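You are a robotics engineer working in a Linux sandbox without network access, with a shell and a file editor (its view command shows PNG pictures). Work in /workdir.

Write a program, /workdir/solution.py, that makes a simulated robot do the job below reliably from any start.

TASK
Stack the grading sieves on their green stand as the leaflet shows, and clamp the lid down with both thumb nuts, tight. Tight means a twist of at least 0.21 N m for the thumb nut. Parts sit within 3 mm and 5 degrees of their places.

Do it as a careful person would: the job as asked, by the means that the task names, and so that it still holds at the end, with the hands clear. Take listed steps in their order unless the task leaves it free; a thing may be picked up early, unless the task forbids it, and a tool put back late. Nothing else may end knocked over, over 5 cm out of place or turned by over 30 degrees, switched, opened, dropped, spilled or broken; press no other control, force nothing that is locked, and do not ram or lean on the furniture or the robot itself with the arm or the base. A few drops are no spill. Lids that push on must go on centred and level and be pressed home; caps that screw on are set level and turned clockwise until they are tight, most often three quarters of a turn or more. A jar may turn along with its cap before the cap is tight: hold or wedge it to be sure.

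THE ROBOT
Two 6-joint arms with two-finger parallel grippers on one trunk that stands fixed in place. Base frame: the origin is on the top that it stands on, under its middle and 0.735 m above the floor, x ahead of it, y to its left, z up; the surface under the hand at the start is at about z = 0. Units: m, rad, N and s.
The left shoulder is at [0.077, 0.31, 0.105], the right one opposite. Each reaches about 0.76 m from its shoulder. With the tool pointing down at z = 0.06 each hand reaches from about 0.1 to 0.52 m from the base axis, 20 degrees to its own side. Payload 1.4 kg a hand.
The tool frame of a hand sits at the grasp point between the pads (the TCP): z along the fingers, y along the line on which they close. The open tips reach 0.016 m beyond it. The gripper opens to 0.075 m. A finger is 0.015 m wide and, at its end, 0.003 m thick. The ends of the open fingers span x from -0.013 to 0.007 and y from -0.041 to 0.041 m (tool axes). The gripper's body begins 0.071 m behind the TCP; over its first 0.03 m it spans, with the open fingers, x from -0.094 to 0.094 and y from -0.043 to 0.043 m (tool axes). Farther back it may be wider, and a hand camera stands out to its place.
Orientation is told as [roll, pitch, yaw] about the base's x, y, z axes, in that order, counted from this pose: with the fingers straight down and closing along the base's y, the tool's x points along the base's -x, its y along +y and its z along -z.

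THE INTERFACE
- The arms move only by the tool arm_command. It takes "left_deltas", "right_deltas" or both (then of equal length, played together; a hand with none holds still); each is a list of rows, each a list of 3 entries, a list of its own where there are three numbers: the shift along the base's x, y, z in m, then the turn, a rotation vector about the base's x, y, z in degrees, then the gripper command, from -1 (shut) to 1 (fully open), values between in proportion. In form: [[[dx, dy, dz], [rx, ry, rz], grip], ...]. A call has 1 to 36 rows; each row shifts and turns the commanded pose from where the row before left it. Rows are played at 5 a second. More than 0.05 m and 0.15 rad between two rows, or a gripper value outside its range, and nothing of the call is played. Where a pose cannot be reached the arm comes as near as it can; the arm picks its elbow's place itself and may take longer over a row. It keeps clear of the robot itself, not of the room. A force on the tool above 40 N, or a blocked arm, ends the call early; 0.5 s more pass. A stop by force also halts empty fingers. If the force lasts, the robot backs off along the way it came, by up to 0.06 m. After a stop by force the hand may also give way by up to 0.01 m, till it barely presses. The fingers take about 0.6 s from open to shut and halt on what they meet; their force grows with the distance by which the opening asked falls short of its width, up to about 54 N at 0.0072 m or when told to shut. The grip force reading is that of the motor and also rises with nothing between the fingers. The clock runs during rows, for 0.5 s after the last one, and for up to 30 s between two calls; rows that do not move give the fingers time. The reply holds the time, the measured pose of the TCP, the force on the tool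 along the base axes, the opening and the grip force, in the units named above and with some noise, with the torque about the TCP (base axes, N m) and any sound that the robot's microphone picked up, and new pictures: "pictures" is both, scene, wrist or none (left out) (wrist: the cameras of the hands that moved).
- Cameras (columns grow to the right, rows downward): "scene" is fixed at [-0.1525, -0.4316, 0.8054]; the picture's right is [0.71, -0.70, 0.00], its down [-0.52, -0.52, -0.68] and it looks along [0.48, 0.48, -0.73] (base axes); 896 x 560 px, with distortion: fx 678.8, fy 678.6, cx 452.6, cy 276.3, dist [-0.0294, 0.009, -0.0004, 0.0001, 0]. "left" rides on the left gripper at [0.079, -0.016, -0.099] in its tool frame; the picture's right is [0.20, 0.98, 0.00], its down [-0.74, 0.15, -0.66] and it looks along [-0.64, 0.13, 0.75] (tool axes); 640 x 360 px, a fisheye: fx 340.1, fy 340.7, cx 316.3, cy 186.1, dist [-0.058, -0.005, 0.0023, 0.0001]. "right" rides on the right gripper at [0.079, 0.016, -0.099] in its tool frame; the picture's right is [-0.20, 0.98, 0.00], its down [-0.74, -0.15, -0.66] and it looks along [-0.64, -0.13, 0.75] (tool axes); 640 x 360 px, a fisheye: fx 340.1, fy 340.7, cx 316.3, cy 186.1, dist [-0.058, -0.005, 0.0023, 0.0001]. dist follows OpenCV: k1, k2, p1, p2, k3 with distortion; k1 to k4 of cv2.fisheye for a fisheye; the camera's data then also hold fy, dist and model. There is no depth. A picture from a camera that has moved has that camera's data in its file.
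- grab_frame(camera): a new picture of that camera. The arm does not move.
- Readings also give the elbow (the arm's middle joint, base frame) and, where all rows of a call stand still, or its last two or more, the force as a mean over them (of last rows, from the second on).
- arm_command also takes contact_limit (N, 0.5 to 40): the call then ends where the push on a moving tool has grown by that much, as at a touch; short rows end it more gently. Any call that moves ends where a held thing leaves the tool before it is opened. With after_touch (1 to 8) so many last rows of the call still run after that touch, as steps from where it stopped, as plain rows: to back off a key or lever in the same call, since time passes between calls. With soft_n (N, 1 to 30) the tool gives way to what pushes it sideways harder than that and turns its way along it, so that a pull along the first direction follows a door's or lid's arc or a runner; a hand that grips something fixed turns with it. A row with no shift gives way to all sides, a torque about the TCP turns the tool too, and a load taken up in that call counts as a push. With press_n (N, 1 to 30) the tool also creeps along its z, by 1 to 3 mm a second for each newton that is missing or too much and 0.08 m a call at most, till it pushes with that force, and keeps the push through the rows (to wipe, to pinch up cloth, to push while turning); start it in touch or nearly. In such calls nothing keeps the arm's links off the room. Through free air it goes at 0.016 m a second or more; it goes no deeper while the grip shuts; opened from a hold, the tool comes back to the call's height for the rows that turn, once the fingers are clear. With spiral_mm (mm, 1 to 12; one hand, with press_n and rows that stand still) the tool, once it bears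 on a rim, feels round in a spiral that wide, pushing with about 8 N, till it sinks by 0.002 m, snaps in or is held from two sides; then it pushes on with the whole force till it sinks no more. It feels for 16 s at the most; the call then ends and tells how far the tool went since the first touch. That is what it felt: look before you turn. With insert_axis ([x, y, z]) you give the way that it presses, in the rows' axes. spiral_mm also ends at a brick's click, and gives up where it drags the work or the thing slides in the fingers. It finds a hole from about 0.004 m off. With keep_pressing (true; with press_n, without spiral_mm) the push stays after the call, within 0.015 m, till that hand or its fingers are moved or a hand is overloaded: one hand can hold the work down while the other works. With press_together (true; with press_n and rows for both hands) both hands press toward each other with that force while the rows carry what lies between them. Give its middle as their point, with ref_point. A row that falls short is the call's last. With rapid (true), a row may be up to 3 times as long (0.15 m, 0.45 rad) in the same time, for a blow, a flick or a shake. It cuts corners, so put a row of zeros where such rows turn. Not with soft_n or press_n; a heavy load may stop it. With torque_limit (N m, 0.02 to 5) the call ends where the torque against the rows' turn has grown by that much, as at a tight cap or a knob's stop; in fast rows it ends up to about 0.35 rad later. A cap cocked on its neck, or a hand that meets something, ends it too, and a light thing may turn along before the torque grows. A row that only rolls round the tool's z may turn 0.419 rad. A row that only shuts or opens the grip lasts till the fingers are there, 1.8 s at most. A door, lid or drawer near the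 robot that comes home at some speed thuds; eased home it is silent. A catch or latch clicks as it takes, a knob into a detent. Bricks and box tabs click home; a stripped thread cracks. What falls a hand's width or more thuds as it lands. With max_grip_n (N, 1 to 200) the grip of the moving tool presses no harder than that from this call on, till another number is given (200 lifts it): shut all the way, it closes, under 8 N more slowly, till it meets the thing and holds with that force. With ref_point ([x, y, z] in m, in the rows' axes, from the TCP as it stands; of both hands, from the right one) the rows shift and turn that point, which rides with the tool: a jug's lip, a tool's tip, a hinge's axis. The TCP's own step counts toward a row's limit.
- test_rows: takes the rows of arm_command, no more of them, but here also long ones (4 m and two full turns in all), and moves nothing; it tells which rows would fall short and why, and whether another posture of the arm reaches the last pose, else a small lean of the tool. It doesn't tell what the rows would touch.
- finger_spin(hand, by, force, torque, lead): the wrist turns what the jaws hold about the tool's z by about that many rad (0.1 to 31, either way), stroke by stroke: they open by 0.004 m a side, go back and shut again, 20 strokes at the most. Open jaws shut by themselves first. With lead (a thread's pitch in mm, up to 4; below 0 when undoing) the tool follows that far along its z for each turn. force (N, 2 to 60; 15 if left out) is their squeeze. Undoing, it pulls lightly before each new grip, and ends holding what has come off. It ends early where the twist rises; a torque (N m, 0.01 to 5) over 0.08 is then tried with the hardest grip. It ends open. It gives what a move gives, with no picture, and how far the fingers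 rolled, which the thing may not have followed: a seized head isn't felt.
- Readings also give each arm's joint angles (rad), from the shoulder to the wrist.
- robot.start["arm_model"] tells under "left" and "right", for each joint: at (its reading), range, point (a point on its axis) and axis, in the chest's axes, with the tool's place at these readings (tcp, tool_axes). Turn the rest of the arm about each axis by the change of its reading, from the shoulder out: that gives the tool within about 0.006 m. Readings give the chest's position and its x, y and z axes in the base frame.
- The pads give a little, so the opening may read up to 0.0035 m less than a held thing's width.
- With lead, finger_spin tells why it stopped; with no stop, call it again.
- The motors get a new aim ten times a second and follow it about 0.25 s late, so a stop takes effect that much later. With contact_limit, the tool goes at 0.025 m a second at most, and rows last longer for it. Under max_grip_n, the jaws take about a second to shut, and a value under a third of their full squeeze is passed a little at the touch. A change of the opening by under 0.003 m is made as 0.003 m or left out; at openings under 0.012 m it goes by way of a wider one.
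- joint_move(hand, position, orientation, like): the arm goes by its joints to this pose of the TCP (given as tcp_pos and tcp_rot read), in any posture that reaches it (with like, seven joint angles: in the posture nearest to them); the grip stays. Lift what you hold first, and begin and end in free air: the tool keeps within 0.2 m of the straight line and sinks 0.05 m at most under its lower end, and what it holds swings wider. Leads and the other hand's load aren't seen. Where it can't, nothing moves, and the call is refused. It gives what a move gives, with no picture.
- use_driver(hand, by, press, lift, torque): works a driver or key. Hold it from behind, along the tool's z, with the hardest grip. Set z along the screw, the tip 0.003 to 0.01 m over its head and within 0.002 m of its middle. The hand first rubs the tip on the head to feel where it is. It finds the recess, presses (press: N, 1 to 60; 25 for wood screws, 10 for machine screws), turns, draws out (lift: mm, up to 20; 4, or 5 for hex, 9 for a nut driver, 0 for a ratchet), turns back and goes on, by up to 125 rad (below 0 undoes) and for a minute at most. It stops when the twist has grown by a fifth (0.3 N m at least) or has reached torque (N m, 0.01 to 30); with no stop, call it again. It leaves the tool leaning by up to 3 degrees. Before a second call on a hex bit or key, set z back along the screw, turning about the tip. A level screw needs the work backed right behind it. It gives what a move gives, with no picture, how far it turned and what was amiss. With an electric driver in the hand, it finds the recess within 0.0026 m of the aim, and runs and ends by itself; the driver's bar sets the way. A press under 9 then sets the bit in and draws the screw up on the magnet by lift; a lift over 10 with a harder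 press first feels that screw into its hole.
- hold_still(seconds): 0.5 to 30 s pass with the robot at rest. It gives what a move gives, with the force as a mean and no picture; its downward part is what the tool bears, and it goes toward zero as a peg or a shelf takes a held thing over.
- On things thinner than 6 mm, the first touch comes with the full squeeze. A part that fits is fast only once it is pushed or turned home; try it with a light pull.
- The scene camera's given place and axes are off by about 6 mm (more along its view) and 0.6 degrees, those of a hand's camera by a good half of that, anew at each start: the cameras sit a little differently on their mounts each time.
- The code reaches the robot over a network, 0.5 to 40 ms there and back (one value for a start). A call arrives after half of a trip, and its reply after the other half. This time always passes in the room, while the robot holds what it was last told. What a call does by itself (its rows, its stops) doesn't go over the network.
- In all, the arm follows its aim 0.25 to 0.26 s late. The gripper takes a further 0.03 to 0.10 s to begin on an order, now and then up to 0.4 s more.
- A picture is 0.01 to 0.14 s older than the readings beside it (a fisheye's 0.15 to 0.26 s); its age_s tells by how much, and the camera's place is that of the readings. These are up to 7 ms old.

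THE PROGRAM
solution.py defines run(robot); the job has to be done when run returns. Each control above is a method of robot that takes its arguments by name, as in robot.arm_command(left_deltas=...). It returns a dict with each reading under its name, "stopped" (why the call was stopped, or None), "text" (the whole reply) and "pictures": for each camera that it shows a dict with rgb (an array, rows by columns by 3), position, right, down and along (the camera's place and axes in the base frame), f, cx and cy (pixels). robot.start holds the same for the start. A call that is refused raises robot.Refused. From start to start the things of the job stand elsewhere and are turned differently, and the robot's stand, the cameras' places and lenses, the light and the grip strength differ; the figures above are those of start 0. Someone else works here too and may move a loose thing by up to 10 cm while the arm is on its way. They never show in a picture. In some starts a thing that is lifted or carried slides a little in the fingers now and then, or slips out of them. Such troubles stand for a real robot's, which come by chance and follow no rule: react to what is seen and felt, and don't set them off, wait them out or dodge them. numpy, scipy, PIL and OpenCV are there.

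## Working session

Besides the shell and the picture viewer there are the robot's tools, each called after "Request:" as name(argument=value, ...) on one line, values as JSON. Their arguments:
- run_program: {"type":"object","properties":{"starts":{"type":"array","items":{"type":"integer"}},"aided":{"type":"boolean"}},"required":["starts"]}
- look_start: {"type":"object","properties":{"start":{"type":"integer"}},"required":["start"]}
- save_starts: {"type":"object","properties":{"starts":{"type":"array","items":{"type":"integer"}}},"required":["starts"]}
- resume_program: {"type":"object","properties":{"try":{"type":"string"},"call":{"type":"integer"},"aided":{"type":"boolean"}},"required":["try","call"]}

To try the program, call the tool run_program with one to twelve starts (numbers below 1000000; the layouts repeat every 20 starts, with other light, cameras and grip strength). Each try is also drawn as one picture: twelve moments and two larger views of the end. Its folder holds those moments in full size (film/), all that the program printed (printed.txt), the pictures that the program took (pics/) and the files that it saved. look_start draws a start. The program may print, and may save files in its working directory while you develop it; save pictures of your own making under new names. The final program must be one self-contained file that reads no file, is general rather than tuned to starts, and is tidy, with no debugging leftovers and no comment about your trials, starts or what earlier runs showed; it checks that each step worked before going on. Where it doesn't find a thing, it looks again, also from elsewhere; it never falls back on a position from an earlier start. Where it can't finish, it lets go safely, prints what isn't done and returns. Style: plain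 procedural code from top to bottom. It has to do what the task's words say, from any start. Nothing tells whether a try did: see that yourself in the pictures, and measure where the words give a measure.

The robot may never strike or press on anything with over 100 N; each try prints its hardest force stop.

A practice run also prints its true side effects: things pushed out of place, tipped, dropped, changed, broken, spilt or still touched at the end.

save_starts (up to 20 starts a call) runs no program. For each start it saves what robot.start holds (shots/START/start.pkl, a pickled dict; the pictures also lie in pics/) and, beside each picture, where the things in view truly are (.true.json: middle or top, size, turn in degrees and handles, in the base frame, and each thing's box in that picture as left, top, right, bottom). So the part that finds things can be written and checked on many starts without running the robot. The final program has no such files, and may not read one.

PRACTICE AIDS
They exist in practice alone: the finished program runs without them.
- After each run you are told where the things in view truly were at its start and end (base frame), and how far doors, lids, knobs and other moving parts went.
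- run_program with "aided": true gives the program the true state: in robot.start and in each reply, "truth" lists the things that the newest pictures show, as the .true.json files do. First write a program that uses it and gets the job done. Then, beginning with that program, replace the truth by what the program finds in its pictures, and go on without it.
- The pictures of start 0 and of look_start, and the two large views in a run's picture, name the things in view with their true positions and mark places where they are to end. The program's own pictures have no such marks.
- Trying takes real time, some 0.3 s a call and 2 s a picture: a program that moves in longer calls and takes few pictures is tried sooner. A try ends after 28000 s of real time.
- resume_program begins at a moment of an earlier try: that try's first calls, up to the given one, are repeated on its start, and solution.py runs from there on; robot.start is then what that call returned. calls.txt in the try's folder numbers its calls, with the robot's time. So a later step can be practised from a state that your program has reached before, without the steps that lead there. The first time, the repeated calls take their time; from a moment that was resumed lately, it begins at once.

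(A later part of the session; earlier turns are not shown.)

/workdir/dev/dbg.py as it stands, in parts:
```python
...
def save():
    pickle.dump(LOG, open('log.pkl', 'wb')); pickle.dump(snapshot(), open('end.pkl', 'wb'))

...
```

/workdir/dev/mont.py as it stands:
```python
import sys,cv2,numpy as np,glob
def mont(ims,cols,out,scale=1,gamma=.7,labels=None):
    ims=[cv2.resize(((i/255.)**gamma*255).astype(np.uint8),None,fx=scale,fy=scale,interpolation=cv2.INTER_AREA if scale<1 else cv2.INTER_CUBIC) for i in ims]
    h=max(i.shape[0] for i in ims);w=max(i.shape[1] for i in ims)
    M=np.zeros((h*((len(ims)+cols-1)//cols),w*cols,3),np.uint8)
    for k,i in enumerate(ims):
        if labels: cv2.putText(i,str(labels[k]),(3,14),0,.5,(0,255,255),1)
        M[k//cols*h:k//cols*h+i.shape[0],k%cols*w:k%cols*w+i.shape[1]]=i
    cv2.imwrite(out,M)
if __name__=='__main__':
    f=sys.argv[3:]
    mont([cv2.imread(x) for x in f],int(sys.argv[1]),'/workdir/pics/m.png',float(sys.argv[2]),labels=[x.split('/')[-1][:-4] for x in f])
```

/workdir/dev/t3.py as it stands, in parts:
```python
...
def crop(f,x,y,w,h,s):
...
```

```bash
cd /workdir; awk '/^def plan_sieve/{f=1} f' solution.py | head -c 29000
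```

```text
def plan_sieve(name, pose):
    plans, yaws = [], range(-180, 180, 10)
    for hand, side, (lean, liking) in product(SIDE, (1, -1), ((30, 0.0), (38, -0.15), (20, -0.05), (10, -0.2))):
        grips = [grip_on(name, yaw, lean, side) for yaw in yaws]
        picks = [pick_rating(hand, name, pose, grip) for grip in grips]
        if max(picks) > FEASIBLE:
            puts = [rating(hand, way_in(compose(next_seat(), grip)), 0.02, [name]) for grip in grips]
            plans.append({"rating": min(max(picks), max(puts)) + liking, "hand": hand,
                          "grip": grips[np.argmax(picks)], "axes": grips[np.argmax(puts)][1]})
    return best(plans)


def plan_lid(name, pose):
    plans, seat = [], next_seat()
    for hand, yaw, (lean, liking) in product(SIDE, range(-180, 1, 10), ((30, 0.0), (38, -0.1), (23, -0.05))):
        goal = compose(seat, grip_on(name, yaw, lean))
        put = rating(hand, way_in(goal)[:4], 0.045, [name])
        for grip in (grip_on(name, yaw, lean), grip_on(name, yaw + 180, lean)) if put > FEASIBLE else ():
            score = min(put, pick_rating(hand, name, pose, grip)) + liking - abs(yaw + 90) / 600
            plans.append({"rating": score, "hand": hand, "grip": grip, "axes": goal[1]})
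    return best(plans)


def on_rod(k, z):
    return at_height(rod_foot(k), z), np.eye(3)


def stroke_range(hand, k, lean=NUT_LEAN):
    """The yaws at which a hand can begin and end a clockwise stroke at rod k, and one at which it can come from above."""
    skip = [k] + [name for name in NUTS if world["rods"].get(-k) != name]

    def suits(yaw, height):
        return rating(hand, [compose(on_rod(k, THREAD_START + height), turning_grip(yaw, lean))], OPEN[NUTS[0]], skip)

    yaws = bearing(hand, rod_foot(k)) + np.arange(60, -61, -5)
    span = max((list(row) for good, row in groupby(yaws, key=lambda yaw: suits(yaw, 0) > 0.5) if good), key=len, default=[])
    entries = [yaw for yaw in span[2:] if suits(yaw, 0.03) > 0.4]
    return (span[0], span[-1], entries[min(1, len(entries) - 1)]) if entries else (0, 0, 0)


def plan_nut(name, pose):
    plans, k = [], next(k for k in (-1, 1) if k not in world["rods"])
    for hand, (lean, liking) in product(SIDE, ((NUT_LEAN, 0.0), (26, -0.1), (40, -0.15))):
        _, last, entry = stroke_range(hand, k, lean)
        for yaw in range(-180, 180, 10) if entry - last >= 30 else ():
            grip = grip_on(name, yaw, lean)
            plans.append({"rating": pick_rating(hand, name, pose, grip) + liking, "hand": hand, "grip": grip,
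                          "axes": tool_rot(entry, lean), "rod": k, "last": last + 5})
    return best(plans)


def plan_for(name, pose):
    return (plan_sieve if name in ORDER else plan_lid if name == "lid" else plan_nut)(name, pose)


def lying(name, p, R):
    """The pose of a thing with these axes that touches the board at this place."""
    if name in NUTS:
        return resting_nut(p, R, BOARD_TOP)
    return at_height(p, BOARD_TOP + RIM_RADIUS * np.hypot(R[0, 2], R[1, 2])), R


def free_spots(name):
    """Places on the board with room for this thing, those in the middle of the arms' reach first."""
    room = 0.09 if name == "lid" else 0.06 if name in ORDER else 0.04
    spots = [world["board"][0] + world["board"][1] @ [x, y, 0]
             for x, y in product(np.arange(-0.09, 0.091, 0.03), np.arange(-0.34, 0.341, 0.04))]
    others = [(pose[0], 0.02 if other in NUTS else 0.085 if other == "lid" else RIM_RADIUS)
              for other, pose in world["things"].items() if other != name]
    spots = [p for p in spots if box_gap(p[None], world["stand"], PLATE_HALF, 1)[0] > room
             and all(np.linalg.norm((p - q)[:2]) > room + size for q, size in others)]
    return sorted(spots, key=lambda p: np.linalg.norm(p - [0.28, 0.25 * (name in NUTS), 0]))


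def plan_put_down(hand, name, grip, spots):
    """How a hand with this grip can lay the thing down as upright as may be: a plan with the thing's pose.

    A nut that leans by less than RIGHTING degrees rights itself, and by more than TOPPLE degrees it falls on its head.
    """
    plans, axis = [], grip[1].T @ UP
    for spot, yaw, lean in product(spots, range(-120, 121, 30), (None, 41, 35, -25, -35) if name in NUTS else (None,)):
        R = tool_rot(bearing(hand, spot) + yaw, lean or 0)
        R = turn_onto(R @ axis, UP) @ R if lean is None else R
        pose = lying(name, spot, R @ grip[1].T)
        score, tilt = pick_rating(hand, name, pose, grip), tilt_of(pose[1])
        if score > FEASIBLE:
            plans.append({"rating": min(score, 0.9) - tilt / 400 + 0.4 * (tilt < RIGHTING) - (tilt > TOPPLE), "pose": pose})
    return best(plans)


def plan_relay(name, pose, brush=0.0):
    """A way to take a thing that no hand can bring to its place at once, and lay it where or how it is easier to take.

    When all else has failed, the hand may brush the leaflet by as little as is needed.
    """
    plans, spots, least = [], free_spots(name)[:8], FEASIBLE - 0.03 * min(state["mishaps"], 6)
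    leans, sides = range(-170, 181, 10) if name in NUTS else (-10, 10, 30), (1, -1) if name in ORDER else (1,)
    for hand, lean, side, back in product(SIDE, leans, sides, (0, 0.003, 0.006) if name in NUTS else (0,)):
        grips = [compose(grip_on(name, yaw, lean, side), (-UP * back, np.eye(3))) for yaw in range(-180, 180, 15)]
        take = best({"rating": pick_rating(hand, name, pose, grip, brush), "hand": hand, "grip": grip} for grip in grips)
        put = plan_put_down(hand, name, take["grip"], spots) if take["rating"] > least else {"rating": -1}
        if put["rating"] > 0:
            plans.append({**take, "rating": put["rating"] + 0.5 * min(take["rating"], 0.7) - 50 * back, "pose": put["pose"]})
    if not plans and state["mishaps"] > 3 and brush < 0.03:
        return plan_relay(name, pose, brush + 0.012)
    return best(plans)


def plan_view(point, distance):
    """A hand and a pose from which its camera has a free view of the point."""
    plans, patch = [], point + np.array([[0, 0.02, 0], [0, -0.02, 0], [0.02, 0, 0], [-0.02, 0, 0]])
    solids = [solid for name, pose in world["things"].items() if name in world["stack"] for solid in solids_of(name, pose)]
    for hand, yaw, lean in product(SIDE, range(-90, 91, 15), (-10, 5, 20, 35)):
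        place, axes = state["mount"][hand]
        R = tool_rot(bearing(hand, point) + yaw, lean)
        eye = point - R @ unit(axes[:, 2] - 0.25 * axes[:, 1]) * distance
        pose = eye - R @ place, R
        room = arm_room(hand, compose(pose, state["offset"][hand]))
        if room > 0.08 and not hidden(eye, patch, solids).any():
            leeway = gaps(np.vstack([placed(state["gripper"][hand], pose), arm_balls(hand, joints_for(hand, pose))])).min()
            variety = 0.03 * min(state["mishaps"], 4) * chance.normal()
            score = min(room / 0.2, leeway / 0.035, 1) - abs(yaw) / 500 - abs(lean - 20) / 200 + variety
            plans.append({"rating": score - np.linalg.norm(point - arm_foot(hand)) / 2, "hand": hand, "pose": pose})
    return best(plans)


# ---------------------------------------------------------------- looking for things

def scene_picture():
    return call("grab_frame", camera="scene")["pictures"]["scene"]


def look_at(point, distance):
    """Brings a wrist camera to a view of the point. Returns the hand and the view, or None if there is no such view."""
    plan = plan_view(point, distance)
    if plan["rating"] < 0:
        return None
    park(other_hand(plan["hand"]))
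    travel(plan["hand"], plan["pose"], 0.075)
    return {**look(plan["hand"]), "hand": plan["hand"]}


def learn_the_place(start):
    """Finds the stand, the leaflet and what else the first picture shows, and parks the arms."""
    for hand in SIDE:
        state["mount"][hand] = find_mount(hand, camera(start["pictures"][hand]))
        rise(hand)
    picture = start["pictures"]["scene"]
    for turn in (0.0, 0.6, -0.6, None):
        if (find_fixture(camera(picture)) and find_leaflet(scene_view(picture))) or turn is None:
            break
        for hand in SIDE:
            aside = parking_joints(hand) + [turn * SIDE[hand], 0, 0, 0, 0, 0]
            play(hand, joint_path(hand, [joints_for(hand, state["aim"][hand]), aside]))
        picture = scene_picture()
    if "stand" not in world:
        raise Mishap("the stand is not to be seen")
    survey(scene_view(picture))


def find(name):
    """Looks for a thing, from one place after another, until its pose is known."""
    if name in world["things"]:
        return
    survey(scene_view(scene_picture()))
    board = world["board"]
    hint = state["hints"].get(name, board[0])
    points = [board[0] + board[1] @ [x, y, 0] for x, y in product((-0.08, 0.13), (-0.4, -0.2, 0.0, 0.2, 0.4))]
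    points += [board[0] + board[1] @ [x, y, 0] for x, y in ((0, -0.6), (0, 0.55), (-0.2, -0.1), (0.3, 0.35), (0.3, -0.45))]
    likely = [hint] if name in state["hints"] else [board[0] + board[1] @ [-0.02, y, 0] for y in (-0.29, 0.29)]
    points = [at_height(p, 0.02) for p in likely + sorted(points, key=lambda p: np.linalg.norm(p - hint))]
    if name in PARTS and name in state["hints"]:
        points.insert(int(np.linalg.norm(hint - world["stand"][0]) > 0.1), next_seat()[0] + UP * 0.03)
    for point in points:
        if name in world["things"]:
            return
        view = look_at(point, 0.3 if point[2] < 0.03 else 0.22)
        if view:
            survey(view)
    if name not in world["things"]:
        forget(name, hint)
        state["trust"] = dict.fromkeys(state["trust"], 0)
        state["mishaps"] += 3  # a whole search in vain is not worth repeating as often as a grip
        for nut in set(NUTS) - set(world["rods"].values()):
            world["things"].pop(nut, None)
        raise Mishap(f"the {name} is nowhere to be seen")


def forget(name, where):
    state["hints"][name] = at_height(where, 0)
    world["things"].pop(name, None)


def locate(hand, name, shift):
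    """Takes a new look at a lying thing that is about that far from where it was believed to be."""
    old = world["things"][name]
    level = old[0][2] < 0.012 and tilt_of(old[1]) < 5 and abs(box_gap(old[0][None], world["board"], BOARD_HALF, 1)[0]) > 0.02
    level &= name in NUTS or name not in state["hints"]
    height, tilt = (0.0007, 0.02) if level else (0.003, 0.1)
    view = look(hand, {name: [shift, shift, height, tilt, tilt, 12 * shift * (name == "lid")]})
    pose = view["poses"][name]
    mistaken = name in ORDER and band_name(view, pose) not in (name, None)
    if name in NUTS and shift > 0.004:
        mistaken = fit_nut(view, name, middle_of(pose), [pose])[2][1][:, 2] @ pose[1][:, 2] < 0.9
    if mistaken or not view["located"] or agreement(view, [name])[1] < 0.55:
        forget(name, old[0])
        survey(view)
        raise Mishap(f"the {name} is not where it was")
    world["things"][name] = pose
    return pose


def study_nut(name):
    """Finds out from close by how a nut lies."""
    middle = middle_of(world["things"][name])
    view = look_at(middle, 0.19)
    if view:
        for nut in NUTS:
            if nut in world["things"] and np.linalg.norm(middle_of(world["things"][nut]) - middle) < 0.05:
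                forget(nut, middle)
        find_nuts(view)
        if name not in world["things"] or np.linalg.norm(middle_of(world["things"][name]) - middle) > 0.05:
            raise Mishap(f"the {name} is not where it was")


# ---------------------------------------------------------------- taking, carrying and placing

def gripping(hand, name):
    return WIDTH[name][0] <= opening(hand) <= WIDTH[name][1]


def held_pose(hand):
    return compose(true_pose(hand), state["held"][hand][1])


def check_hold(hand):
    """Makes sure that the hand still holds its load, and sees how that sits in the fingers."""
    name = state["held"][hand][0]
    for shift, turn in ((0.002, 0.04), (0.007, 0.2)) if gripping(hand, name) else ():
        view = look(hand, {name: [shift] * 3 + [turn, turn, turn * (name == "lid")]})
        if agreement(view, [name])[1] > 0.55:
            state["held"][hand] = name, compose(invert(view["tool"]), view["poses"][name])
            return
    raise Mishap(f"the {name} has slipped")


def check_depth(hand):
    """A part that has slid down to the fingertips is not brought over the stack, but laid down and taken anew."""
    name, held = state["held"][hand]
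    if invert(held)[0][2] > (KNOB_TOP if name == "lid" else SIEVE_HEIGHT) + 0.008:
        raise Mishap(f"the {name} hangs by its edge")


def leaning_like(tool, planned):
    """The tool's pose, turned about its closing line back to the lean for which the room was checked."""
    closing = tool[1][:, 1]
    return tool[0], rot(closing * (difference(planned, tool)[3:] @ closing)) @ tool[1]


def pick(name, plan):
    hand, grip = plan["hand"], plan["grip"]
    planned = compose(world["things"][name], grip)
    park(other_hand(hand))
    travel(hand, shifted(planned, UP * 0.06), OPEN[name])
    above = shifted(leaning_like(compose(locate(hand, name, 0.006), grip), planned), UP * 0.025)
    slide(hand, above)
    settle(hand, above, 0.0015)
    tool = leaning_like(compose(locate(hand, name, 0.002), grip), planned)
    slide(hand, tool, 0.008)
    if settle(hand, tool) > 0.003:
        forget(name, tool[0])
        slide(hand, shifted(tool, UP * 0.012))
        slide(hand, shifted(tool, UP * 0.06))
        raise Mishap(f"the hand met something on its way to the {name}")
    play(hand, [0])
    if not gripping(hand, name):
        forget(name, tool[0])
        raise Mishap(f"the fingers missed the {name}")
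    state["held"][hand] = name, compose(invert(true_pose(hand)), world["things"].pop(name))
    slide(hand, shifted(tool, UP * 0.06))
    check_hold(hand)


def tool_for(hand, target, axes, height=0.0):
    """The tool's pose, with about these axes, that holds the load so high above the target."""
    name, held = state["held"][hand]
    R = turn_onto(axes @ held[1][:, 2], target[1][:, 2]) @ axes
    if name == "lid":
        R = rz(np.radians((yaw_of(target[1]) - yaw_of(R @ held[1]) + 90) % 180 - 90)) @ R
    return target[0] + UP * height - R @ held[0], R


def steer(hand, target, axes, drop, gain):
    """Lowers the aim by that much and corrects the load's place over the target. Returns its height and its miss."""
    p, R = state["aim"][hand]
    miss = at_height(target[0] - held_pose(hand)[0], 0)
    turn = difference(tool_for(hand, target, axes), true_pose(hand))[3:]
    play(hand, [(p + gain * miss - UP * drop, rot(0.5 * gain * turn) @ R)], rest=1)
    offset = held_pose(hand)[0] - target[0]
    return offset[2], np.hypot(offset[0], offset[1])


def sag_of(hand):
    """How far the hand hangs below its aim."""
    return state["aim"][hand][0][2] - read_pose(hand)[0][2]


def lower(hand, target, axes, entry):
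    """Lowers the load until it presses on something; it is free till `entry` above the target. Returns the free sag."""
    height, miss = held_pose(hand)[0][2] - target[0][2], 1
    for _ in range(12):
        if height < entry + 0.003 and miss < 0.0005:
            break
        height, miss = steer(hand, target, axes, np.clip(height - entry - 0.0018, 0, 0.003), 0.7)
    sag = sag_of(hand)
    for _ in range(int(height / 0.003) + 7):
        part_way_in = 0.002 < steer(hand, target, axes, 0.003, 0.3)[0] < entry - 0.001
        if sag - sag_of(hand) > (0.009 if part_way_in else 0.0055):
            break
    return sag


def rim_height(name):
    """How deep a round part or the lid sinks into what is under it."""
    return SEAT_TOP - SEAT_FLOOR if name == "pan" else SIEVE_HEIGHT - SIEVE_PITCH


def seated(name, pose, target):
    miss = pose[0] - target[0]
    highest = 0.0022 if name in NUTS else rim_height(name) - 0.0025 - RIM_RADIUS * np.radians(tilt_of(pose[1]))
    return np.hypot(miss[0], miss[1]) < 0.0065 and -0.005 < miss[2] < highest and tilt_of(pose[1]) < 4


def insert(hand, target, axes, entry):
    """Lowers the load into its place, whose rim is `entry` higher. Returns the free sag.

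    The camera tells distances less well than directions. Where the load stays on the rim, the height that it seems
    to have shows how far that estimate is off, and the next try is shifted accordingly.
    """
    name, offsets, slants = state["held"][hand][0], list(product(np.arange(-5, 6) * 0.0011, (0, 0.0011, -0.0011))), []
    for _ in range(9):
        expected = np.clip(0.8 * np.median(slants), -0.0045, 0.0045) if slants else 0
        offsets.sort(key=lambda offset: np.hypot(offset[0] - expected, 1.9 * offset[1]))
        slide(hand, tool_for(hand, target, axes, entry + 0.012), 0.008)
        settle(hand, tool_for(hand, target, axes, entry + 0.012), 0.0015, 2)
        check_hold(hand)
        sight = target[0] + entry * UP - compose(tool_for(hand, target, axes, entry), state["mount"][hand])[0]
        ahead = unit(at_height(sight, 0))
        sag = lower(hand, shifted(target, np.array([ahead, np.cross(UP, ahead)]).T @ offsets.pop(0)), axes, entry)
        check_hold(hand)
        if seated(name, held_pose(hand), target):
            return sag
        slants.append((held_pose(hand)[0][2] - target[0][2] - entry) * (sight @ ahead) / sight[2])
    raise Mishap(f"the {name} does not go into its place")


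def let_go(hand, gap, sag):
    """Takes the push off and opens the fingers."""
    name, pose = state["held"][hand][0], held_pose(hand)
    play(hand, [shifted(state["aim"][hand], UP * (sag - sag_of(hand))), None, gap])
    state["held"][hand], world["things"][name] = None, pose


def withdraw(hand, height=0.04):
    """Lifts the hand out of where it is, if the arm can."""
    goal = shifted(true_pose(hand), UP * height)
    if goal[0][2] < 0.3 and arm_room(hand, as_read(hand, goal)) > -0.1:
        slide(hand, goal)


def put_down(hand, pose=None):
    """Lays the load on a free spot of the board."""
    name, held = state["held"][hand]
    pose = pose or plan_put_down(hand, name, invert(held), free_spots(name)[:20]).get("pose")
    if not pose:
        raise Mishap(f"there is no room to put the {name} down")
    axes = pose[1] @ held[1].T
    travel(hand, tool_for(hand, pose, axes, 0.06))
    check_hold(hand)
    slide(hand, tool_for(hand, pose, axes, 0.015))
    let_go(hand, OPEN[name], lower(hand, pose, axes, 0.003))
    withdraw(hand, 0.06)


def relay(name):
    """Lays a thing where or how it is easier to take."""
    plan = plan_relay(name, world["things"][name])
    if plan["rating"] < 0:
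        forget(name, world["things"][name][0])
        raise Mishap(f"no hand can take the {name} as it lies")
    pick(name, plan)
    put_down(plan["hand"], plan["pose"])


def bring_forward(name):
    """Moves a nut that has been seen right behind the stand, where the stack would bar the way to it."""
    if name in world["things"]:
        behind, aside, _ = (world["things"][name][0] - world["stand"][0]) @ world["stand"][1]
        if behind > 0 and abs(aside) < 0.04:
            study_nut(name)
            relay(name)


def fetch(name):
    """Takes a thing with a grip in which it can be brought to its place. Returns the plan."""
    for _ in range(5):
        find(name)
        if name in NUTS:
            study_nut(name)
        plan = plan_for(name, world["things"][name])
        if plan["rating"] > FEASIBLE:
            pick(name, plan)
            return plan
        relay(name)
    raise Mishap(f"the {name} does not come to lie within easy reach")


def stack(name):
    """Sets a round part or the lid on the stack."""
    plan, seat = fetch(name), next_seat()
    hand, axes = plan["hand"], plan["axes"]
    check_depth(hand)
    travel(hand, way_in(tool_for(hand, seat, axes))[3 if name == "lid" else 4])
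    check_hold(hand)
    check_depth(hand)
    slide(hand, tool_for(hand, seat, axes, 0.034))
    check_hold(hand)
    entry = ROD_TOP - BAR_LOW - seat[0][2] if name == "lid" else rim_height(name)
    let_go(hand, 0.045 if name == "lid" else 0.02, insert(hand, seat, axes, entry))
    withdraw(hand, 0.035)
    pose = locate(hand, name, 0.002)
    if not seated(name, pose, seat):
        raise Mishap(f"the {name} sits askew")
    world["things"][name] = at_height(pose[0], seat[0][2]), turn_onto(pose[1][:, 2], UP) @ pose[1]
    world["stack"].append(name)


# ---------------------------------------------------------------- the nuts

def start_nut(name):
    """Sets a nut on a free rod and gives it its first turn."""
    plan = fetch(name)
    hand, axes, k = plan["hand"], plan["axes"], plan["rod"]
    target = on_rod(k, THREAD_START)
    travel(hand, tool_for(hand, target, axes, 0.03))
    check_hold(hand)
    sag = insert(hand, target, axes, ROD_TOP - THREAD_START)
    lead = difference(state["aim"][hand], as_read(hand, tool_for(hand, target, axes)))[2]
    turns = np.radians(np.linspace(0, plan["last"] - yaw_of(-axes), 14)[1:])
    play(hand, [shifted(as_read(hand, tool_for(hand, target, rz(turn) @ axes)), UP * lead) for turn in turns])
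    let_go(hand, OPEN[name], sag)
    world["things"][name] = target
    nut_height(hand, name)
    world["rods"][k] = name


def nut_height(hand, name):
    """Looks how far down its rod a nut is."""
    old = world["things"][name]
    view = look(hand, {name: [0.001, 0.001, 0.002, 0, 0, 0]})
    pose = view["poses"][name]
    on_thread = np.linalg.norm((pose[0] - old[0])[:2]) < 0.003 and pose[0][2] < THREAD_START + 0.002
    if agreement(view, [name])[1] < 0.42 or not on_thread:
        forget(name, old[0])
        world["rods"] = {k: other for k, other in world["rods"].items() if other != name}
        raise Mishap(f"the {name} is not on its rod")
    world["things"][name] = at_height(old[0], pose[0][2]), old[1]
    return pose[0][2]


def round_nut(name, yaw):
    return compose(world["things"][name], turning_grip(yaw, NUT_LEAN))


def swing(work, a, b, press=0.0):
    """Rows that turn the tool about a nut's axis from one yaw to another."""
    yaws = a + (b - a) * eased(int(abs(a - b) / 16) + 1)
    return [shifted(as_read(work["hand"], round_nut(work["nut"], yaw)), work["lead"] - UP * press) for yaw in yaws]


def twist(hand):
    return state["reading"][hand + "_wrist_torque"][2]


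def reach_nut(k):
    """Brings the open fingers round the nut on rod k, ready for a stroke.

    Returns what the strokes need: hand, nut, first and last yaw, the aim's lead, and the twist read in an empty stroke.
    """
    name = world["rods"][k]
    ranges = {hand: stroke_range(hand, k) for hand in SIDE}
    hand = max(SIDE, key=lambda hand: ranges[hand][0] - ranges[hand][1] + 30 * (hand == "left"))
    first, last, entry = ranges[hand]
    if first - last < 25:
        raise Mishap(f"no hand can turn the {name}")
    work = {"hand": hand, "nut": name, "first": first, "last": last, "lead": np.zeros(3)}
    work.update(state["sweeps"].get((hand, k), {}))
    park(other_hand(hand))
    if np.linalg.norm(true_pose(hand)[0] - round_nut(name, entry)[0]) > 0.02:
        travel(hand, shifted(round_nut(name, entry), UP * 0.033), OPEN[name])
        nut_height(hand, name)
        slide(hand, shifted(round_nut(name, entry), UP * 0.004), 0.008)
    play(hand, [OPEN[name]] + swing(work, yaw_of(-true_pose(hand)[1]), first, -0.004), rapid=True)
    if "idle" not in work:
        yaws, leads, twists = np.linspace(first, last, 4), [], []
        for before, yaw in zip(np.r_[first, yaws], yaws):
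            play(hand, swing(work, before, yaw, -0.003), rest=3, rapid=True)
            twists.append(twist(hand))
            leads.append(state["aim"][hand][0] - read_pose(hand)[0])
            nut_height(hand, name)
        state["sweeps"][hand, k] = {"lead": UP * np.mean(leads, 0), "idle": np.mean(twists[1:])}
        work.update(state["sweeps"][hand, k])
        play(hand, swing(work, last, first), rest=1, rapid=True)
    return work


def run_down(k, room):
    """Spins the nut on rod k down, with a light grip, until it is only that far above the lid's bar."""
    goal, height, stalls = world["things"]["lid"][0][2] + BAR_TOP + room, world["things"][world["rods"][k]][0][2], 0
    if height < goal + 0.0006:
        return
    work = reach_nut(k)
    hand, name, first, last = work["hand"], work["nut"], work["first"], work["last"]
    per_stroke = PITCH * (first - last) / 360
    while height > goal + per_stroke:
        strokes = min(int((height - goal) / per_stroke), 4)
        for _ in range(strokes):
            forth = swing(work, first, last, 0.006 * (height > THREAD_START - 0.001))
            play(hand, [2 * NUT_RADIUS - 0.003] + forth + [None, OPEN[name] - 0.004] + swing(work, last, first), rapid=True)
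        before, height = height, nut_height(hand, name)
        if height > before - 0.3 * strokes * per_stroke:
            stalls += 1
            if height < goal + 0.0015:
                break
            if stalls > 2:
                raise Mishap(f"the {name} does not run down")


def screwed_home(twists):
    """Whether twists, read every few degrees, show a nut that is home: it takes the full twist or the pads slip on it."""
    return sum(value >= FULL_TWIST for value in twists) >= 2 or sum(value >= FIRM_TWIST for value in twists) >= 12


def tighten(k):
    """Turns the nut on rod k until it is home. Returns the degrees that the hand turned before the nut was firm."""
    work = reach_nut(k)
    hand, name, first, last = work["hand"], work["nut"], work["first"], work["last"]
    slack, twists = 0, [0]
    for _ in range(12):
        play(hand, swing(work, first, first) + [None, 0])
        yaw = first
        while yaw > last + 4 and not screwed_home(twists):
            step = min(5 if max(twists[-2:]) > 0.2 else 12, yaw - last)
            try:
                play(hand, swing(work, yaw, yaw - step), rest=3)
            except Mishap as mishap:
                if max(twists) < FIRM_TWIST or "left the tool" not in str(mishap):
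                    raise
                break  # the pads have slipped off a firm nut and take a new grip
            yaw -= step
            slack += step * (max(twists) < FIRM_TWIST)
            twists.append(twist(hand) - work["idle"])
        play(hand, [OPEN[name]])
        if screwed_home(twists):
            withdraw(hand, 0.03)
            print(f"The {name} took a twist of {sorted(twists)[-2]:.2f} N m.")
            return slack
        play(hand, swing(work, yaw, first), rapid=True)
    raise Mishap(f"the {name} does not get tight")


def clamp():
    """Puts both nuts on, runs them down and tightens them in turn till neither gives; one alone would tip the lid."""
    for name, room in zip(NUTS + NUTS[:1], (0.002, 0.0005, 0.0002)):
        if name not in world["rods"].values():
            start_nut(name)
        run_down(next(k for k, other in world["rods"].items() if other == name), room)
    slacks = []
    for k in list(world["rods"]) * 4:
        slacks.append(tighten(k))
        if len(slacks) >= 4 and max(slacks[-2:]) <= 40:
            return
    raise Mishap("the nuts do not stay tight")


# ---------------------------------------------------------------- the job

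def recover():
    """Frees the hands after a mishap."""
    for hand in SIDE:
        if state["held"][hand] and not gripping(hand, state["held"][hand][0]):
            forget(state["held"][hand][0], held_pose(hand)[0])
            state["held"][hand] = None
        if not state["held"][hand] and opening(hand) < 0.04:
            play(hand, [opening(hand) + 0.018])
        if clearance(hand, [true_pose(hand)], opening(hand), state["held"][hand])[0] < 0.012:
            withdraw(hand)
        if state["held"][hand]:
            put_down(hand)


def keep_trying(step, *arguments):
    state["mishaps"] = 0
    while True:
        try:
            if state["mishaps"]:
                recover()
            return step(*arguments)
        except Mishap as mishap:
            state["mishaps"] += 1
            if state["mishaps"] > 24:
                raise
            print(f"Trying again: {mishap}.")


def give_up(mishap):
    """Lays down what the hands hold, takes them away, and tells what is left to do."""
    for step, *arguments in [(recover,)] + [(park, hand) for hand in SIDE]:
        try:
            step(*arguments)
        except Mishap as further:
            print(f"Could not clear the hands: {further}.")
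    left = [f"stack the {name}" for name in PARTS if name not in world["stack"]]
    print(f"Stopped because {mishap}. Not done: {', '.join(left + ['clamp the lid with both nuts'])}.")


def run(robot):
    begin(robot)
    try:
        learn_the_place(robot.start)
    except Mishap as mishap:
        print(f"Nothing is done because {mishap}.")
        return
    try:
        for name in PARTS:
            keep_trying(find, name)
        for name in NUTS:
            keep_trying(bring_forward, name)
        for name in PARTS:
            keep_trying(stack, name)
        keep_trying(clamp)
      
```

```bash
cd /workdir; awk '/^def plan_sieve/{f=1} f' solution.py | tail -c +29001; ls runs/059_start611/pics | wc -l; ls runs/059_start611/film
```

```text
  for hand in SIDE:
            keep_trying(park, hand)
        print("The grader is stacked and both nuts are tight.")
    except Mishap as mishap:
        give_up(mishap)
194
00_0s.png
01_32s.png
02_73s.png
03_112s.png
04_164s.png
05_233s.png
06_293s.png
07_397s.png
08_551s.png
09_681s.png
10_795s.png
11_927s.png
```

```bash
cd /workdir; ls runs/059_start611/pics | grep png | tr '\n' ' '; echo; awk '$2>270 && $2<480' runs/059_start611/calls.txt | grep grab | tr '\n' ';'
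```

```text
000_left.png 000_right.png 000_scene.png 007_scene.png 011_right.png 016_right.png 022_right.png 029_right.png 032_right.png 036_right.png 042_right.png 054_right.png 059_right.png 066_left.png 070_left.png 082_left.png 086_left.png 089_left.png 095_left.png 109_left.png 114_left.png 118_left.png 122_left.png 130_left.png 135_left.png 138_left.png 144_left.png 156_left.png 161_left.png 165_left.png 168_left.png 175_left.png 178_left.png 183_left.png 188_left.png 204_left.png 209_left.png 213_left.png 216_left.png 223_left.png 226_left.png 230_left.png 235_left.png 251_left.png 256_left.png 261_left.png 264_left.png 268_left.png 279_scene.png 282_left.png 285_left.png 290_left.png 296_left.png 301_left.png 316_left.png 320_left.png 325_left.png 338_left.png 342_left.png 362_left.png 365_left.png 369_left.png 377_left.png 382_left.png 387_left.png 396_left.png 400_left.png 411_left.png 415_left.png 419_left.png 422_left.png 425_left.png 428_left.png 437_left.png 444_left.png 451_left.png 456_left.png 460_left.png 465_left.png 473_left.png 476_left.png 480_left.png 494_left.png 498_left.png 502_left.png 505_left.png 508_left.png 511_left.png 519_left.png 525_left.png 533_left.png 540_left.png 543_left.png 551_left.png 598_left.png 645_left.png 669_left.png 
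229 280.3 s grab_frame;232 285.6 s grab_frame;236 290.2 s grab_frame;246 299.9 s grab_frame;249 304.8 s grab_frame;252 314.2 s grab_frame;256 318.7 s grab_frame;262 324.9 s grab_frame;266 337.2 s grab_frame;280 358.2 s grab_frame;284 374.1 s grab_frame;288 378.3 s grab_frame;301 391.5 s grab_frame;305 395.6 s grab_frame;323 419.9 s grab_frame;326 424.2 s grab_frame;330 428.5 s grab_frame;338 436.9 s grab_frame;342 446.3 s grab_frame;347 450.5 s grab_frame;356 458.4 s grab_frame;360 461.8 s grab_frame;370 470.7 s grab_frame;374 476.6 s grab_frame;
```

Request:
run_program(starts=[620,621,622,623,624,625,626,627,628,629])

```text
start 620: the program ran to its end; ended at 797 s after 534 calls; force stops 0; side effects: none; picture: runs/060_start620/film.png
truly, at the start (base frame, m): catch pan middle [0.281, -0.074, 0.03], turned -90.0 degrees; fine sieve middle [0.303, 0.426, 0.03], turned 32.0 degrees; medium sieve middle [0.337, -0.286, 0.03], turned 20.0 degrees; coarse sieve middle [0.281, 0.266, 0.03], turned -90.0 degrees; clamp lid middle [0.441, -0.109, 0.03], turned -78.0 degrees; thumb nut middle [0.488, 0.386, 0.018], turned 18.0 degrees; thumb nut middle [0.389, 0.248, 0.018], turned -149.0 degrees; sieve work board middle [0.351, 0.096, 0.005], turned -90.0 degrees; sieve stand middle [0.391, 0.096, 0.101], turned -90.0 degrees; sieve leaflet middle [0.626, 0.029, 0.133], turned -89.0 degrees
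truly, at the end (base frame, m): catch pan middle [0.392, 0.096, 0.048], turned -38.0 degrees; fine sieve middle [0.393, 0.096, 0.082], turned -50.0 degrees; medium sieve middle [0.392, 0.096, 0.116], turned 32.0 degrees; coarse sieve middle [0.392, 0.096, 0.15], turned -162.0 degrees; clamp lid middle [0.391, 0.097, 0.183], turned -90.0 degrees; thumb nut middle [0.391, 0.166, 0.189], turned 52.0 degrees; thumb nut middle [0.391, 0.026, 0.189], turned 131.0 degrees
The first nut took a twist of 0.60 N m.
The second nut took a twist of 0.60 N m.
The first nut took a twist of 0.62 N m.
The second nut took a twist of 0.66 N m.
The grader is stacked and both nuts are tight.

start 621: the program ran to its end; ended at 925 s after 615 calls; force stops 0; side effects: none; picture: runs/060_start621/film.png
truly, at the start (base frame, m): catch pan middle [0.231, -0.024, 0.03], turned -90.0 degrees; fine sieve middle [0.251, 0.475, 0.03], turned 134.0 degrees; medium sieve middle [0.219, -0.218, 0.03], turned 130.0 degrees; coarse sieve middle [0.231, 0.316, 0.03], turned -90.0 degrees; clamp lid middle [0.391, -0.059, 0.03], turned -78.0 degrees; thumb nut middle [0.236, 0.17, 0.018], turned -46.0 degrees; thumb nut middle [0.459, 0.309, 0.014], turned 84.0 degrees; sieve stand middle [0.341, 0.146, 0.101], turned -90.0 degrees; sieve work board middle [0.301, 0.146, 0.005], turned -90.0 degrees; sieve leaflet middle [0.571, 0.015, 0.133], turned -90.0 degrees
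truly, at the end (base frame, m): catch pan middle [0.342, 0.146, 0.048], turned -90.0 degrees; fine sieve middle [0.343, 0.145, 0.082], turned -35.0 degrees; medium sieve middle [0.342, 0.146, 0.116], turned 169.0 degrees; coarse sieve middle [0.342, 0.146, 0.15], turned -162.0 degrees; clamp lid middle [0.341, 0.146, 0.183], turned -90.0 degrees; thumb nut middle [0.341, 0.076, 0.189], turned -138.0 degrees; thumb nut middle [0.341, 0.216, 0.189], turned 101.0 degrees; sieve work board middle [0.301, 0.146, 0.005], turned -90.0 degrees; sieve stand middle [0.341, 0.146, 0.101], turned -90.0 degrees
Trying again: the fine is not where it was.
The first nut took a twist of 0.63 N m.
The second nut took a twist of 0.64 N m.
The first nut took a twist of 0.60 N m.
The second nut took a twist of 0.74 N m.
The grader is stacked and both nuts are tight.

start 622: the program ran to its end; ended at 850 s after 531 calls; force stops 0; side effects: none; picture: runs/060_start622/film.png
truly, at the start (base frame, m): catch pan middle [0.231, -0.124, 0.03], turned -90.0 degrees; fine sieve middle [0.348, 0.376, 0.03], turned -95.0 degrees; medium sieve middle [0.24, -0.263, 0.03], turned 142.0 degrees; coarse sieve middle [0.231, 0.216, 0.03], turned -90.0 degrees; clamp lid middle [0.391, -0.159, 0.03], turned -78.0 degrees; thumb nut middle [0.23, 0.132, 0.018], turned -145.0 degrees; thumb nut middle [0.491, 0.232, 0.009], turned -175.0 degrees; sieve leaflet middle [0.571, -0.107, 0.133], turned -89.0 degrees; sieve stand middle [0.341, 0.046, 0.101], turned -90.0 degrees; sieve work board middle [0.301, 0.046, 0.005], turned -90.0 degrees
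truly, at the end (base frame, m): catch pan middle [0.342, 0.046, 0.048], turned -52.0 degrees; fine sieve middle [0.343, 0.046, 0.082], turned -157.0 degrees; medium sieve middle [0.342, 0.046, 0.116], turned -97.0 degrees; coarse sieve middle [0.342, 0.046, 0.15], turned -172.0 degrees; clamp lid middle [0.341, 0.045, 0.183], turned -90.0 degrees; thumb nut middle [0.341, -0.024, 0.189], turned 164.0 degrees; thumb nut middle [0.341, 0.116, 0.189], turned 150.0 degrees
Trying again: the medium is not where it was.
The first nut took a twist of 0.61 N m.
The second nut took a twist of 0.61 N m.
The first nut took a twist of 0.60 N m.
The second nut took a twist of 0.74 N m.
The grader is stacked and both nuts are tight.

start 623: the program ran to its end; ended at 783 s after 531 calls; force stops 0; side effects: none; picture: runs/060_start623/film.png
truly, at the start (base frame, m): catch pan middle [0.231, 0.026, 0.03], turned -90.0 degrees; fine sieve middle [0.381, 0.522, 0.03], turned 115.0 degrees; medium sieve middle [0.241, -0.105, 0.03], turned 95.0 degrees; coarse sieve middle [0.231, 0.366, 0.03], turned -90.0 degrees; clamp lid middle [0.36, -0.058, 0.03], turned 89.0 degrees; thumb nut middle [0.239, 0.485, 0.018], turned -177.0 degrees; thumb nut middle [0.425, 0.365, 0.018], turned 148.0 degrees; sieve work board middle [0.301, 0.196, 0.005], turned -90.0 degrees; sieve stand middle [0.341, 0.196, 0.101], turned -90.0 degrees
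truly, at the end (base frame, m): catch pan middle [0.342, 0.196, 0.048], turned -63.0 degrees; fine sieve middle [0.342, 0.196, 0.082], turned -28.0 degrees; medium sieve middle [0.342, 0.196, 0.116], turned 154.0 degrees; coarse sieve middle [0.341, 0.196, 0.15], turned -93.0 degrees; clamp lid middle [0.34, 0.196, 0.183], turned 90.0 degrees; thumb nut middle [0.34, 0.126, 0.189], turned 72.0 degrees; thumb nut middle [0.341, 0.266, 0.189], turned 119.0 degrees; sieve work board middle [0.301, 0.196, 0.005], turned -90.0 degrees; sieve stand middle [0.341, 0.196, 0.101], turned -90.0 degrees
The first nut took a twist of 0.55 N m.
The second nut took a twist of 0.54 N m.
The first nut took a twist of 0.57 N m.
The second nut took a twist of 0.53 N m.
The grader is stacked and both nuts are tight.

start 624: the program ran to its end; ended at 808 s after 561 calls; force stops 0; side effects: none; picture: runs/060_start624/film.png
truly, at the start (base frame, m): catch pan middle [0.231, 0.026, 0.03], turned -90.0 degrees; fine sieve middle [0.324, 0.563, 0.03], turned 55.0 degrees; medium sieve middle [0.257, -0.203, 0.03], turned 117.0 degrees; coarse sieve middle [0.231, 0.366, 0.03], turned -90.0 degrees; clamp lid middle [0.391, -0.009, 0.03], turned -78.0 degrees; thumb nut middle [0.439, 0.486, 0.018], turned 94.0 degrees; thumb nut middle [0.384, 0.324, 0.018], turned -34.0 degrees; sieve work board middle [0.301, 0.196, 0.005], turned -90.0 degrees; sieve stand middle [0.341, 0.196, 0.101], turned -90.0 degrees; sieve leaflet middle [0.57, 0.048, 0.133], turned -90.0 degrees
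truly, at the end (base frame, m): catch pan middle [0.342, 0.196, 0.048], turned -63.0 degrees; fine sieve middle [0.342, 0.196, 0.082], turned -27.0 degrees; medium sieve middle [0.342, 0.196, 0.116], turned 162.0 degrees; coarse sieve middle [0.341, 0.196, 0.15], turned -109.0 degrees; clamp lid middle [0.341, 0.196, 0.183], turned -90.0 degrees; thumb nut middle [0.341, 0.126, 0.189], turned -101.0 degrees; thumb nut middle [0.341, 0.266, 0.189], turned 51.0 degrees; sieve work board middle [0.301, 0.196, 0.005], turned -90.0 degrees; sieve stand middle [0.341, 0.196, 0.101], turned -90.0 degrees
The first nut took a twist of 0.60 N m.
The second nut took a twist of 0.65 N m.
The first nut took a twist of 0.68 N m.
The second nut took a twist of 0.66 N m.
The grader is stacked and both nuts are tight.

start 625: the program ran to its end; ended at 822 s after 576 calls; force stops 0; side effects: none; picture: runs/060_start625/film.png
truly, at the start (base frame, m): catch pan middle [0.231, -0.024, 0.03], turned -90.0 degrees; fine sieve middle [0.387, 0.463, 0.03], turned -170.0 degrees; medium sieve middle [0.21, -0.208, 0.03], turned 111.0 degrees; coarse sieve middle [0.231, 0.316, 0.03], turned -90.0 degrees; clamp lid middle [0.391, -0.059, 0.03], turned -78.0 degrees; thumb nut middle [0.342, 0.347, 0.018], turned -168.0 degrees; thumb nut middle [0.435, 0.198, 0.018], turned 103.0 degrees; sieve stand middle [0.341, 0.146, 0.101], turned -90.0 degrees; sieve work board middle [0.301, 0.146, 0.005], turned -90.0 degrees; sieve leaflet middle [0.574, 0.03, 0.133], turned -91.0 degrees
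truly, at the end (base frame, m): catch pan middle [0.342, 0.146, 0.048], turned -52.0 degrees; fine sieve middle [0.343, 0.146, 0.082], turned 126.0 degrees; medium sieve middle [0.342, 0.146, 0.116], turned 75.0 degrees; coarse sieve middle [0.342, 0.146, 0.15], turned -85.0 degrees; clamp lid middle [0.341, 0.145, 0.183], turned -90.0 degrees; thumb nut middle [0.341, 0.076, 0.189], turned 85.0 degrees; thumb nut middle [0.341, 0.216, 0.189], turned 146.0 degrees; sieve work board middle [0.301, 0.146, 0.005], turned -90.0 degrees; sieve stand middle [0.341, 0.146, 0.101], turned -90.0 degrees
Trying again: the hand met something on its way to the medium.
The first nut took a twist of 0.57 N m.
The second nut took a twist of 0.61 N m.
The first nut took a twist of 0.60 N m.
The second nut took a twist of 0.61 N m.
The grader is stacked and both nuts are tight.

start 626: the program ran to its end; ended at 888 s after 596 calls; force stops 0; side effects: none; picture: runs/060_start626/film.png
truly, at the start (base frame, m): catch pan middle [0.287, -0.092, 0.03], turned 74.0 degrees; fine sieve middle [0.341, 0.42, 0.03], turned 40.0 degrees; medium sieve middle [0.287, -0.261, 0.03], turned 64.0 degrees; coarse sieve middle [0.324, 0.253, 0.03], turned -89.0 degrees; clamp lid middle [0.441, -0.109, 0.03], turned -78.0 degrees; thumb nut middle [0.453, 0.373, 0.018], turned 72.0 degrees; thumb nut middle [0.556, 0.266, 0.009], turned 62.0 degrees; sieve leaflet middle [0.625, -0.032, 0.133], turned -91.0 degrees; sieve work board middle [0.351, 0.096, 0.005], turned -90.0 degrees; sieve stand middle [0.391, 0.096, 0.101], turned -90.0 degrees
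truly, at the end (base frame, m): catch pan middle [0.392, 0.096, 0.048], turned 103.0 degrees; fine sieve middle [0.392, 0.096, 0.082], turned -33.0 degrees; medium sieve middle [0.393, 0.095, 0.116], turned 146.0 degrees; coarse sieve middle [0.392, 0.096, 0.15], turned -72.0 degrees; clamp lid middle [0.391, 0.096, 0.183], turned -91.0 degrees; thumb nut middle [0.391, 0.026, 0.189], turned -37.0 degrees; thumb nut middle [0.391, 0.166, 0.189], turned 129.0 degrees
The first nut took a twist of 0.56 N m.
The second nut took a twist of 0.59 N m.
The first nut took a twist of 0.60 N m.
The second nut took a twist of 0.61 N m.
The grader is stacked and both nuts are tight.

start 627: the program ran to its end; ended at 940 s after 659 calls; force stops 0; side effects: none; picture: runs/060_start627/film.png
truly, at the start (base frame, m): catch pan middle [0.305, -0.083, 0.03], turned 88.0 degrees; fine sieve middle [0.382, 0.432, 0.03], turned 178.0 degrees; medium sieve middle [0.262, -0.253, 0.03], turned 156.0 degrees; coarse sieve middle [0.317, 0.292, 0.03], turned -65.0 degrees; clamp lid middle [0.441, -0.109, 0.03], turned -78.0 degrees; thumb nut middle [0.294, 0.121, 0.018], turned -29.0 degrees; thumb nut middle [0.509, 0.239, 0.013], turned 118.0 degrees; sieve stand middle [0.391, 0.096, 0.101], turned -90.0 degrees; sieve work board middle [0.351, 0.096, 0.005], turned -90.0 degrees; sieve leaflet middle [0.621, -0.008, 0.133], turned -89.0 degrees
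truly, at the end (base frame, m): catch pan middle [0.392, 0.097, 0.048], turned 160.0 degrees; fine sieve middle [0.393, 0.097, 0.082], turned 127.0 degrees; medium sieve middle [0.393, 0.098, 0.116], turned -113.0 degrees; coarse sieve middle [0.393, 0.098, 0.15], turned -119.0 degrees; clamp lid middle [0.392, 0.097, 0.183], turned -90.0 degrees; thumb nut middle [0.39, 0.026, 0.189], turned -108.0 degrees; thumb nut middle [0.392, 0.166, 0.189], turned 129.0 degrees
The first nut took a twist of 0.56 N m.
The second nut took a twist of 0.61 N m.
The first nut took a twist of 0.52 N m.
The second nut took a twist of 0.59 N m.
The grader is stacked and both nuts are tight.

start 628: the program ran to its end; ended at 828 s after 547 calls; force stops 0; side effects: none; picture: runs/060_start628/film.png
truly, at the start (base frame, m): catch pan middle [0.236, -0.057, 0.03], turned -76.0 degrees; fine sieve middle [0.338, 0.513, 0.03], turned -154.0 degrees; medium sieve middle [0.298, -0.253, 0.03], turned 52.0 degrees; coarse sieve middle [0.231, 0.316, 0.03], turned -90.0 degrees; clamp lid middle [0.391, -0.059, 0.03], turned -78.0 degrees; thumb nut middle [0.429, 0.375, 0.018], turned -8.0 degrees; thumb nut middle [0.495, 0.291, 0.009], turned -93.0 degrees; sieve work board middle [0.301, 0.146, 0.005], turned -90.0 degrees; sieve stand middle [0.341, 0.146, 0.101], turned -90.0 degrees; sieve leaflet middle [0.569, 0.046, 0.133], turned -89.0 degrees
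truly, at the end (base frame, m): catch pan middle [0.342, 0.145, 0.048], turned -50.0 degrees; fine sieve middle [0.342, 0.145, 0.082], turned 134.0 degrees; medium sieve middle [0.343, 0.146, 0.116], turned 100.0 degrees; coarse sieve middle [0.343, 0.146, 0.15], turned -163.0 degrees; clamp lid middle [0.342, 0.146, 0.183], turned -90.0 degrees; thumb nut middle [0.341, 0.076, 0.189], turned -134.0 degrees; thumb nut middle [0.342, 0.216, 0.189], turned 28.0 degrees; sieve work board middle [0.301, 0.146, 0.005], turned -90.0 degrees; sieve stand middle [0.341, 0.146, 0.101], turned -90.0 degrees
The first nut took a twist of 0.58 N m.
The second nut took a twist of 0.69 N m.
The first nut took a twist of 0.64 N m.
The second nut took a twist of 0.70 N m.
The grader is stacked and both nuts are tight.

start 629: the program ran to its end; ended at 850 s after 585 calls; force stops 0; side effects: none; picture: runs/060_start629/film.png
truly, at the start (base frame, m): catch pan middle [0.245, -0.137, 0.03], turned 170.0 degrees; fine sieve middle [0.256, 0.41, 0.03], turned -31.0 degrees; medium sieve middle [0.269, -0.329, 0.03], turned 86.0 degrees; coarse sieve middle [0.274, 0.208, 0.03], turned 2.0 degrees; clamp lid middle [0.391, -0.159, 0.03], turned -78.0 degrees; thumb nut middle [0.412, 0.297, 0.018], turned 96.0 degrees; thumb nut middle [0.459, 0.231, 0.013], turned -23.0 degrees; sieve stand middle [0.341, 0.046, 0.101], turned -90.0 degrees; sieve leaflet middle [0.566, -0.074, 0.133], turned -90.0 degrees; sieve work board middle [0.301, 0.046, 0.005], turned -90.0 degrees
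truly, at the end (base frame, m): catch pan middle [0.342, 0.046, 0.048], turned -161.0 degrees; fine sieve middle [0.342, 0.046, 0.082], turned -162.0 degrees; medium sieve middle [0.342, 0.046, 0.116], turned -152.0 degrees; coarse sieve middle [0.341, 0.046, 0.15], turned 31.0 degrees; clamp lid middle [0.341, 0.045, 0.183], turned -90.0 degrees; thumb nut middle [0.341, -0.024, 0.189], turned -39.0 degrees; thumb nut middle [0.341, 0.116, 0.189], turned -126.0 degrees
The first nut took a twist of 0.61 N m.
The second nut took a twist of 0.63 N m.
The first nut took a twist of 0.63 N m.
The second nut took a twist of 0.64 N m.
The grader is stacked and both nuts are tight.
```

```bash
cd /workdir; p=runs/059_start611/pics; python3 dev/mont.py 3 0.6 $p/251_left.png $p/256_left.png $p/261_left.png $p/264_left.png $p/268_left.png $p/279_scene.png $p/282_left.png $p/285_left.png $p/301_left.png; cp pics/m.png pics/m611.png; ls runs/060_start625/pics | grep png | sed -n 20,48p | tr '\n' ' '; python3 - <<'E'
from PIL import Image
import glob
fs=sorted(glob.glob('/workdir/runs/059_start61?/film.png')+glob.glob('/workdir/runs/060_start62?/film.png'))
W=Image.new('RGB',(5*300,4*260))
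for i,f in enumerate(fs):
    e=sorted(glob.glob(f.replace('film.png','film/*.png')))[-1]
    im=Image.open(e).convert('RGB'); w,h=im.size
    W.paste(im.crop((int(.3*w),int(.12*h),int(.75*w),int(.75*h))).resize((300,260)),(i%5*300,i//5*260))
W.save('/workdir/pics/ends.png')
E
cmp solution.py runs/060_start629/solution.py && cmp solution.py runs/059_start610/solution.py && echo same
```

```text
092_left.png 095_left.png 101_left.png 114_left.png 118_left.png 123_left.png 127_left.png 142_scene.png 145_left.png 148_left.png 154_left.png 168_left.png 172_left.png 176_left.png 182_left.png 195_left.png 200_left.png 205_left.png 209_left.png 216_left.png 220_left.png 223_left.png 229_left.png 239_left.png 244_left.png 247_left.png 251_left.png 265_left.png 269_left.png same
```

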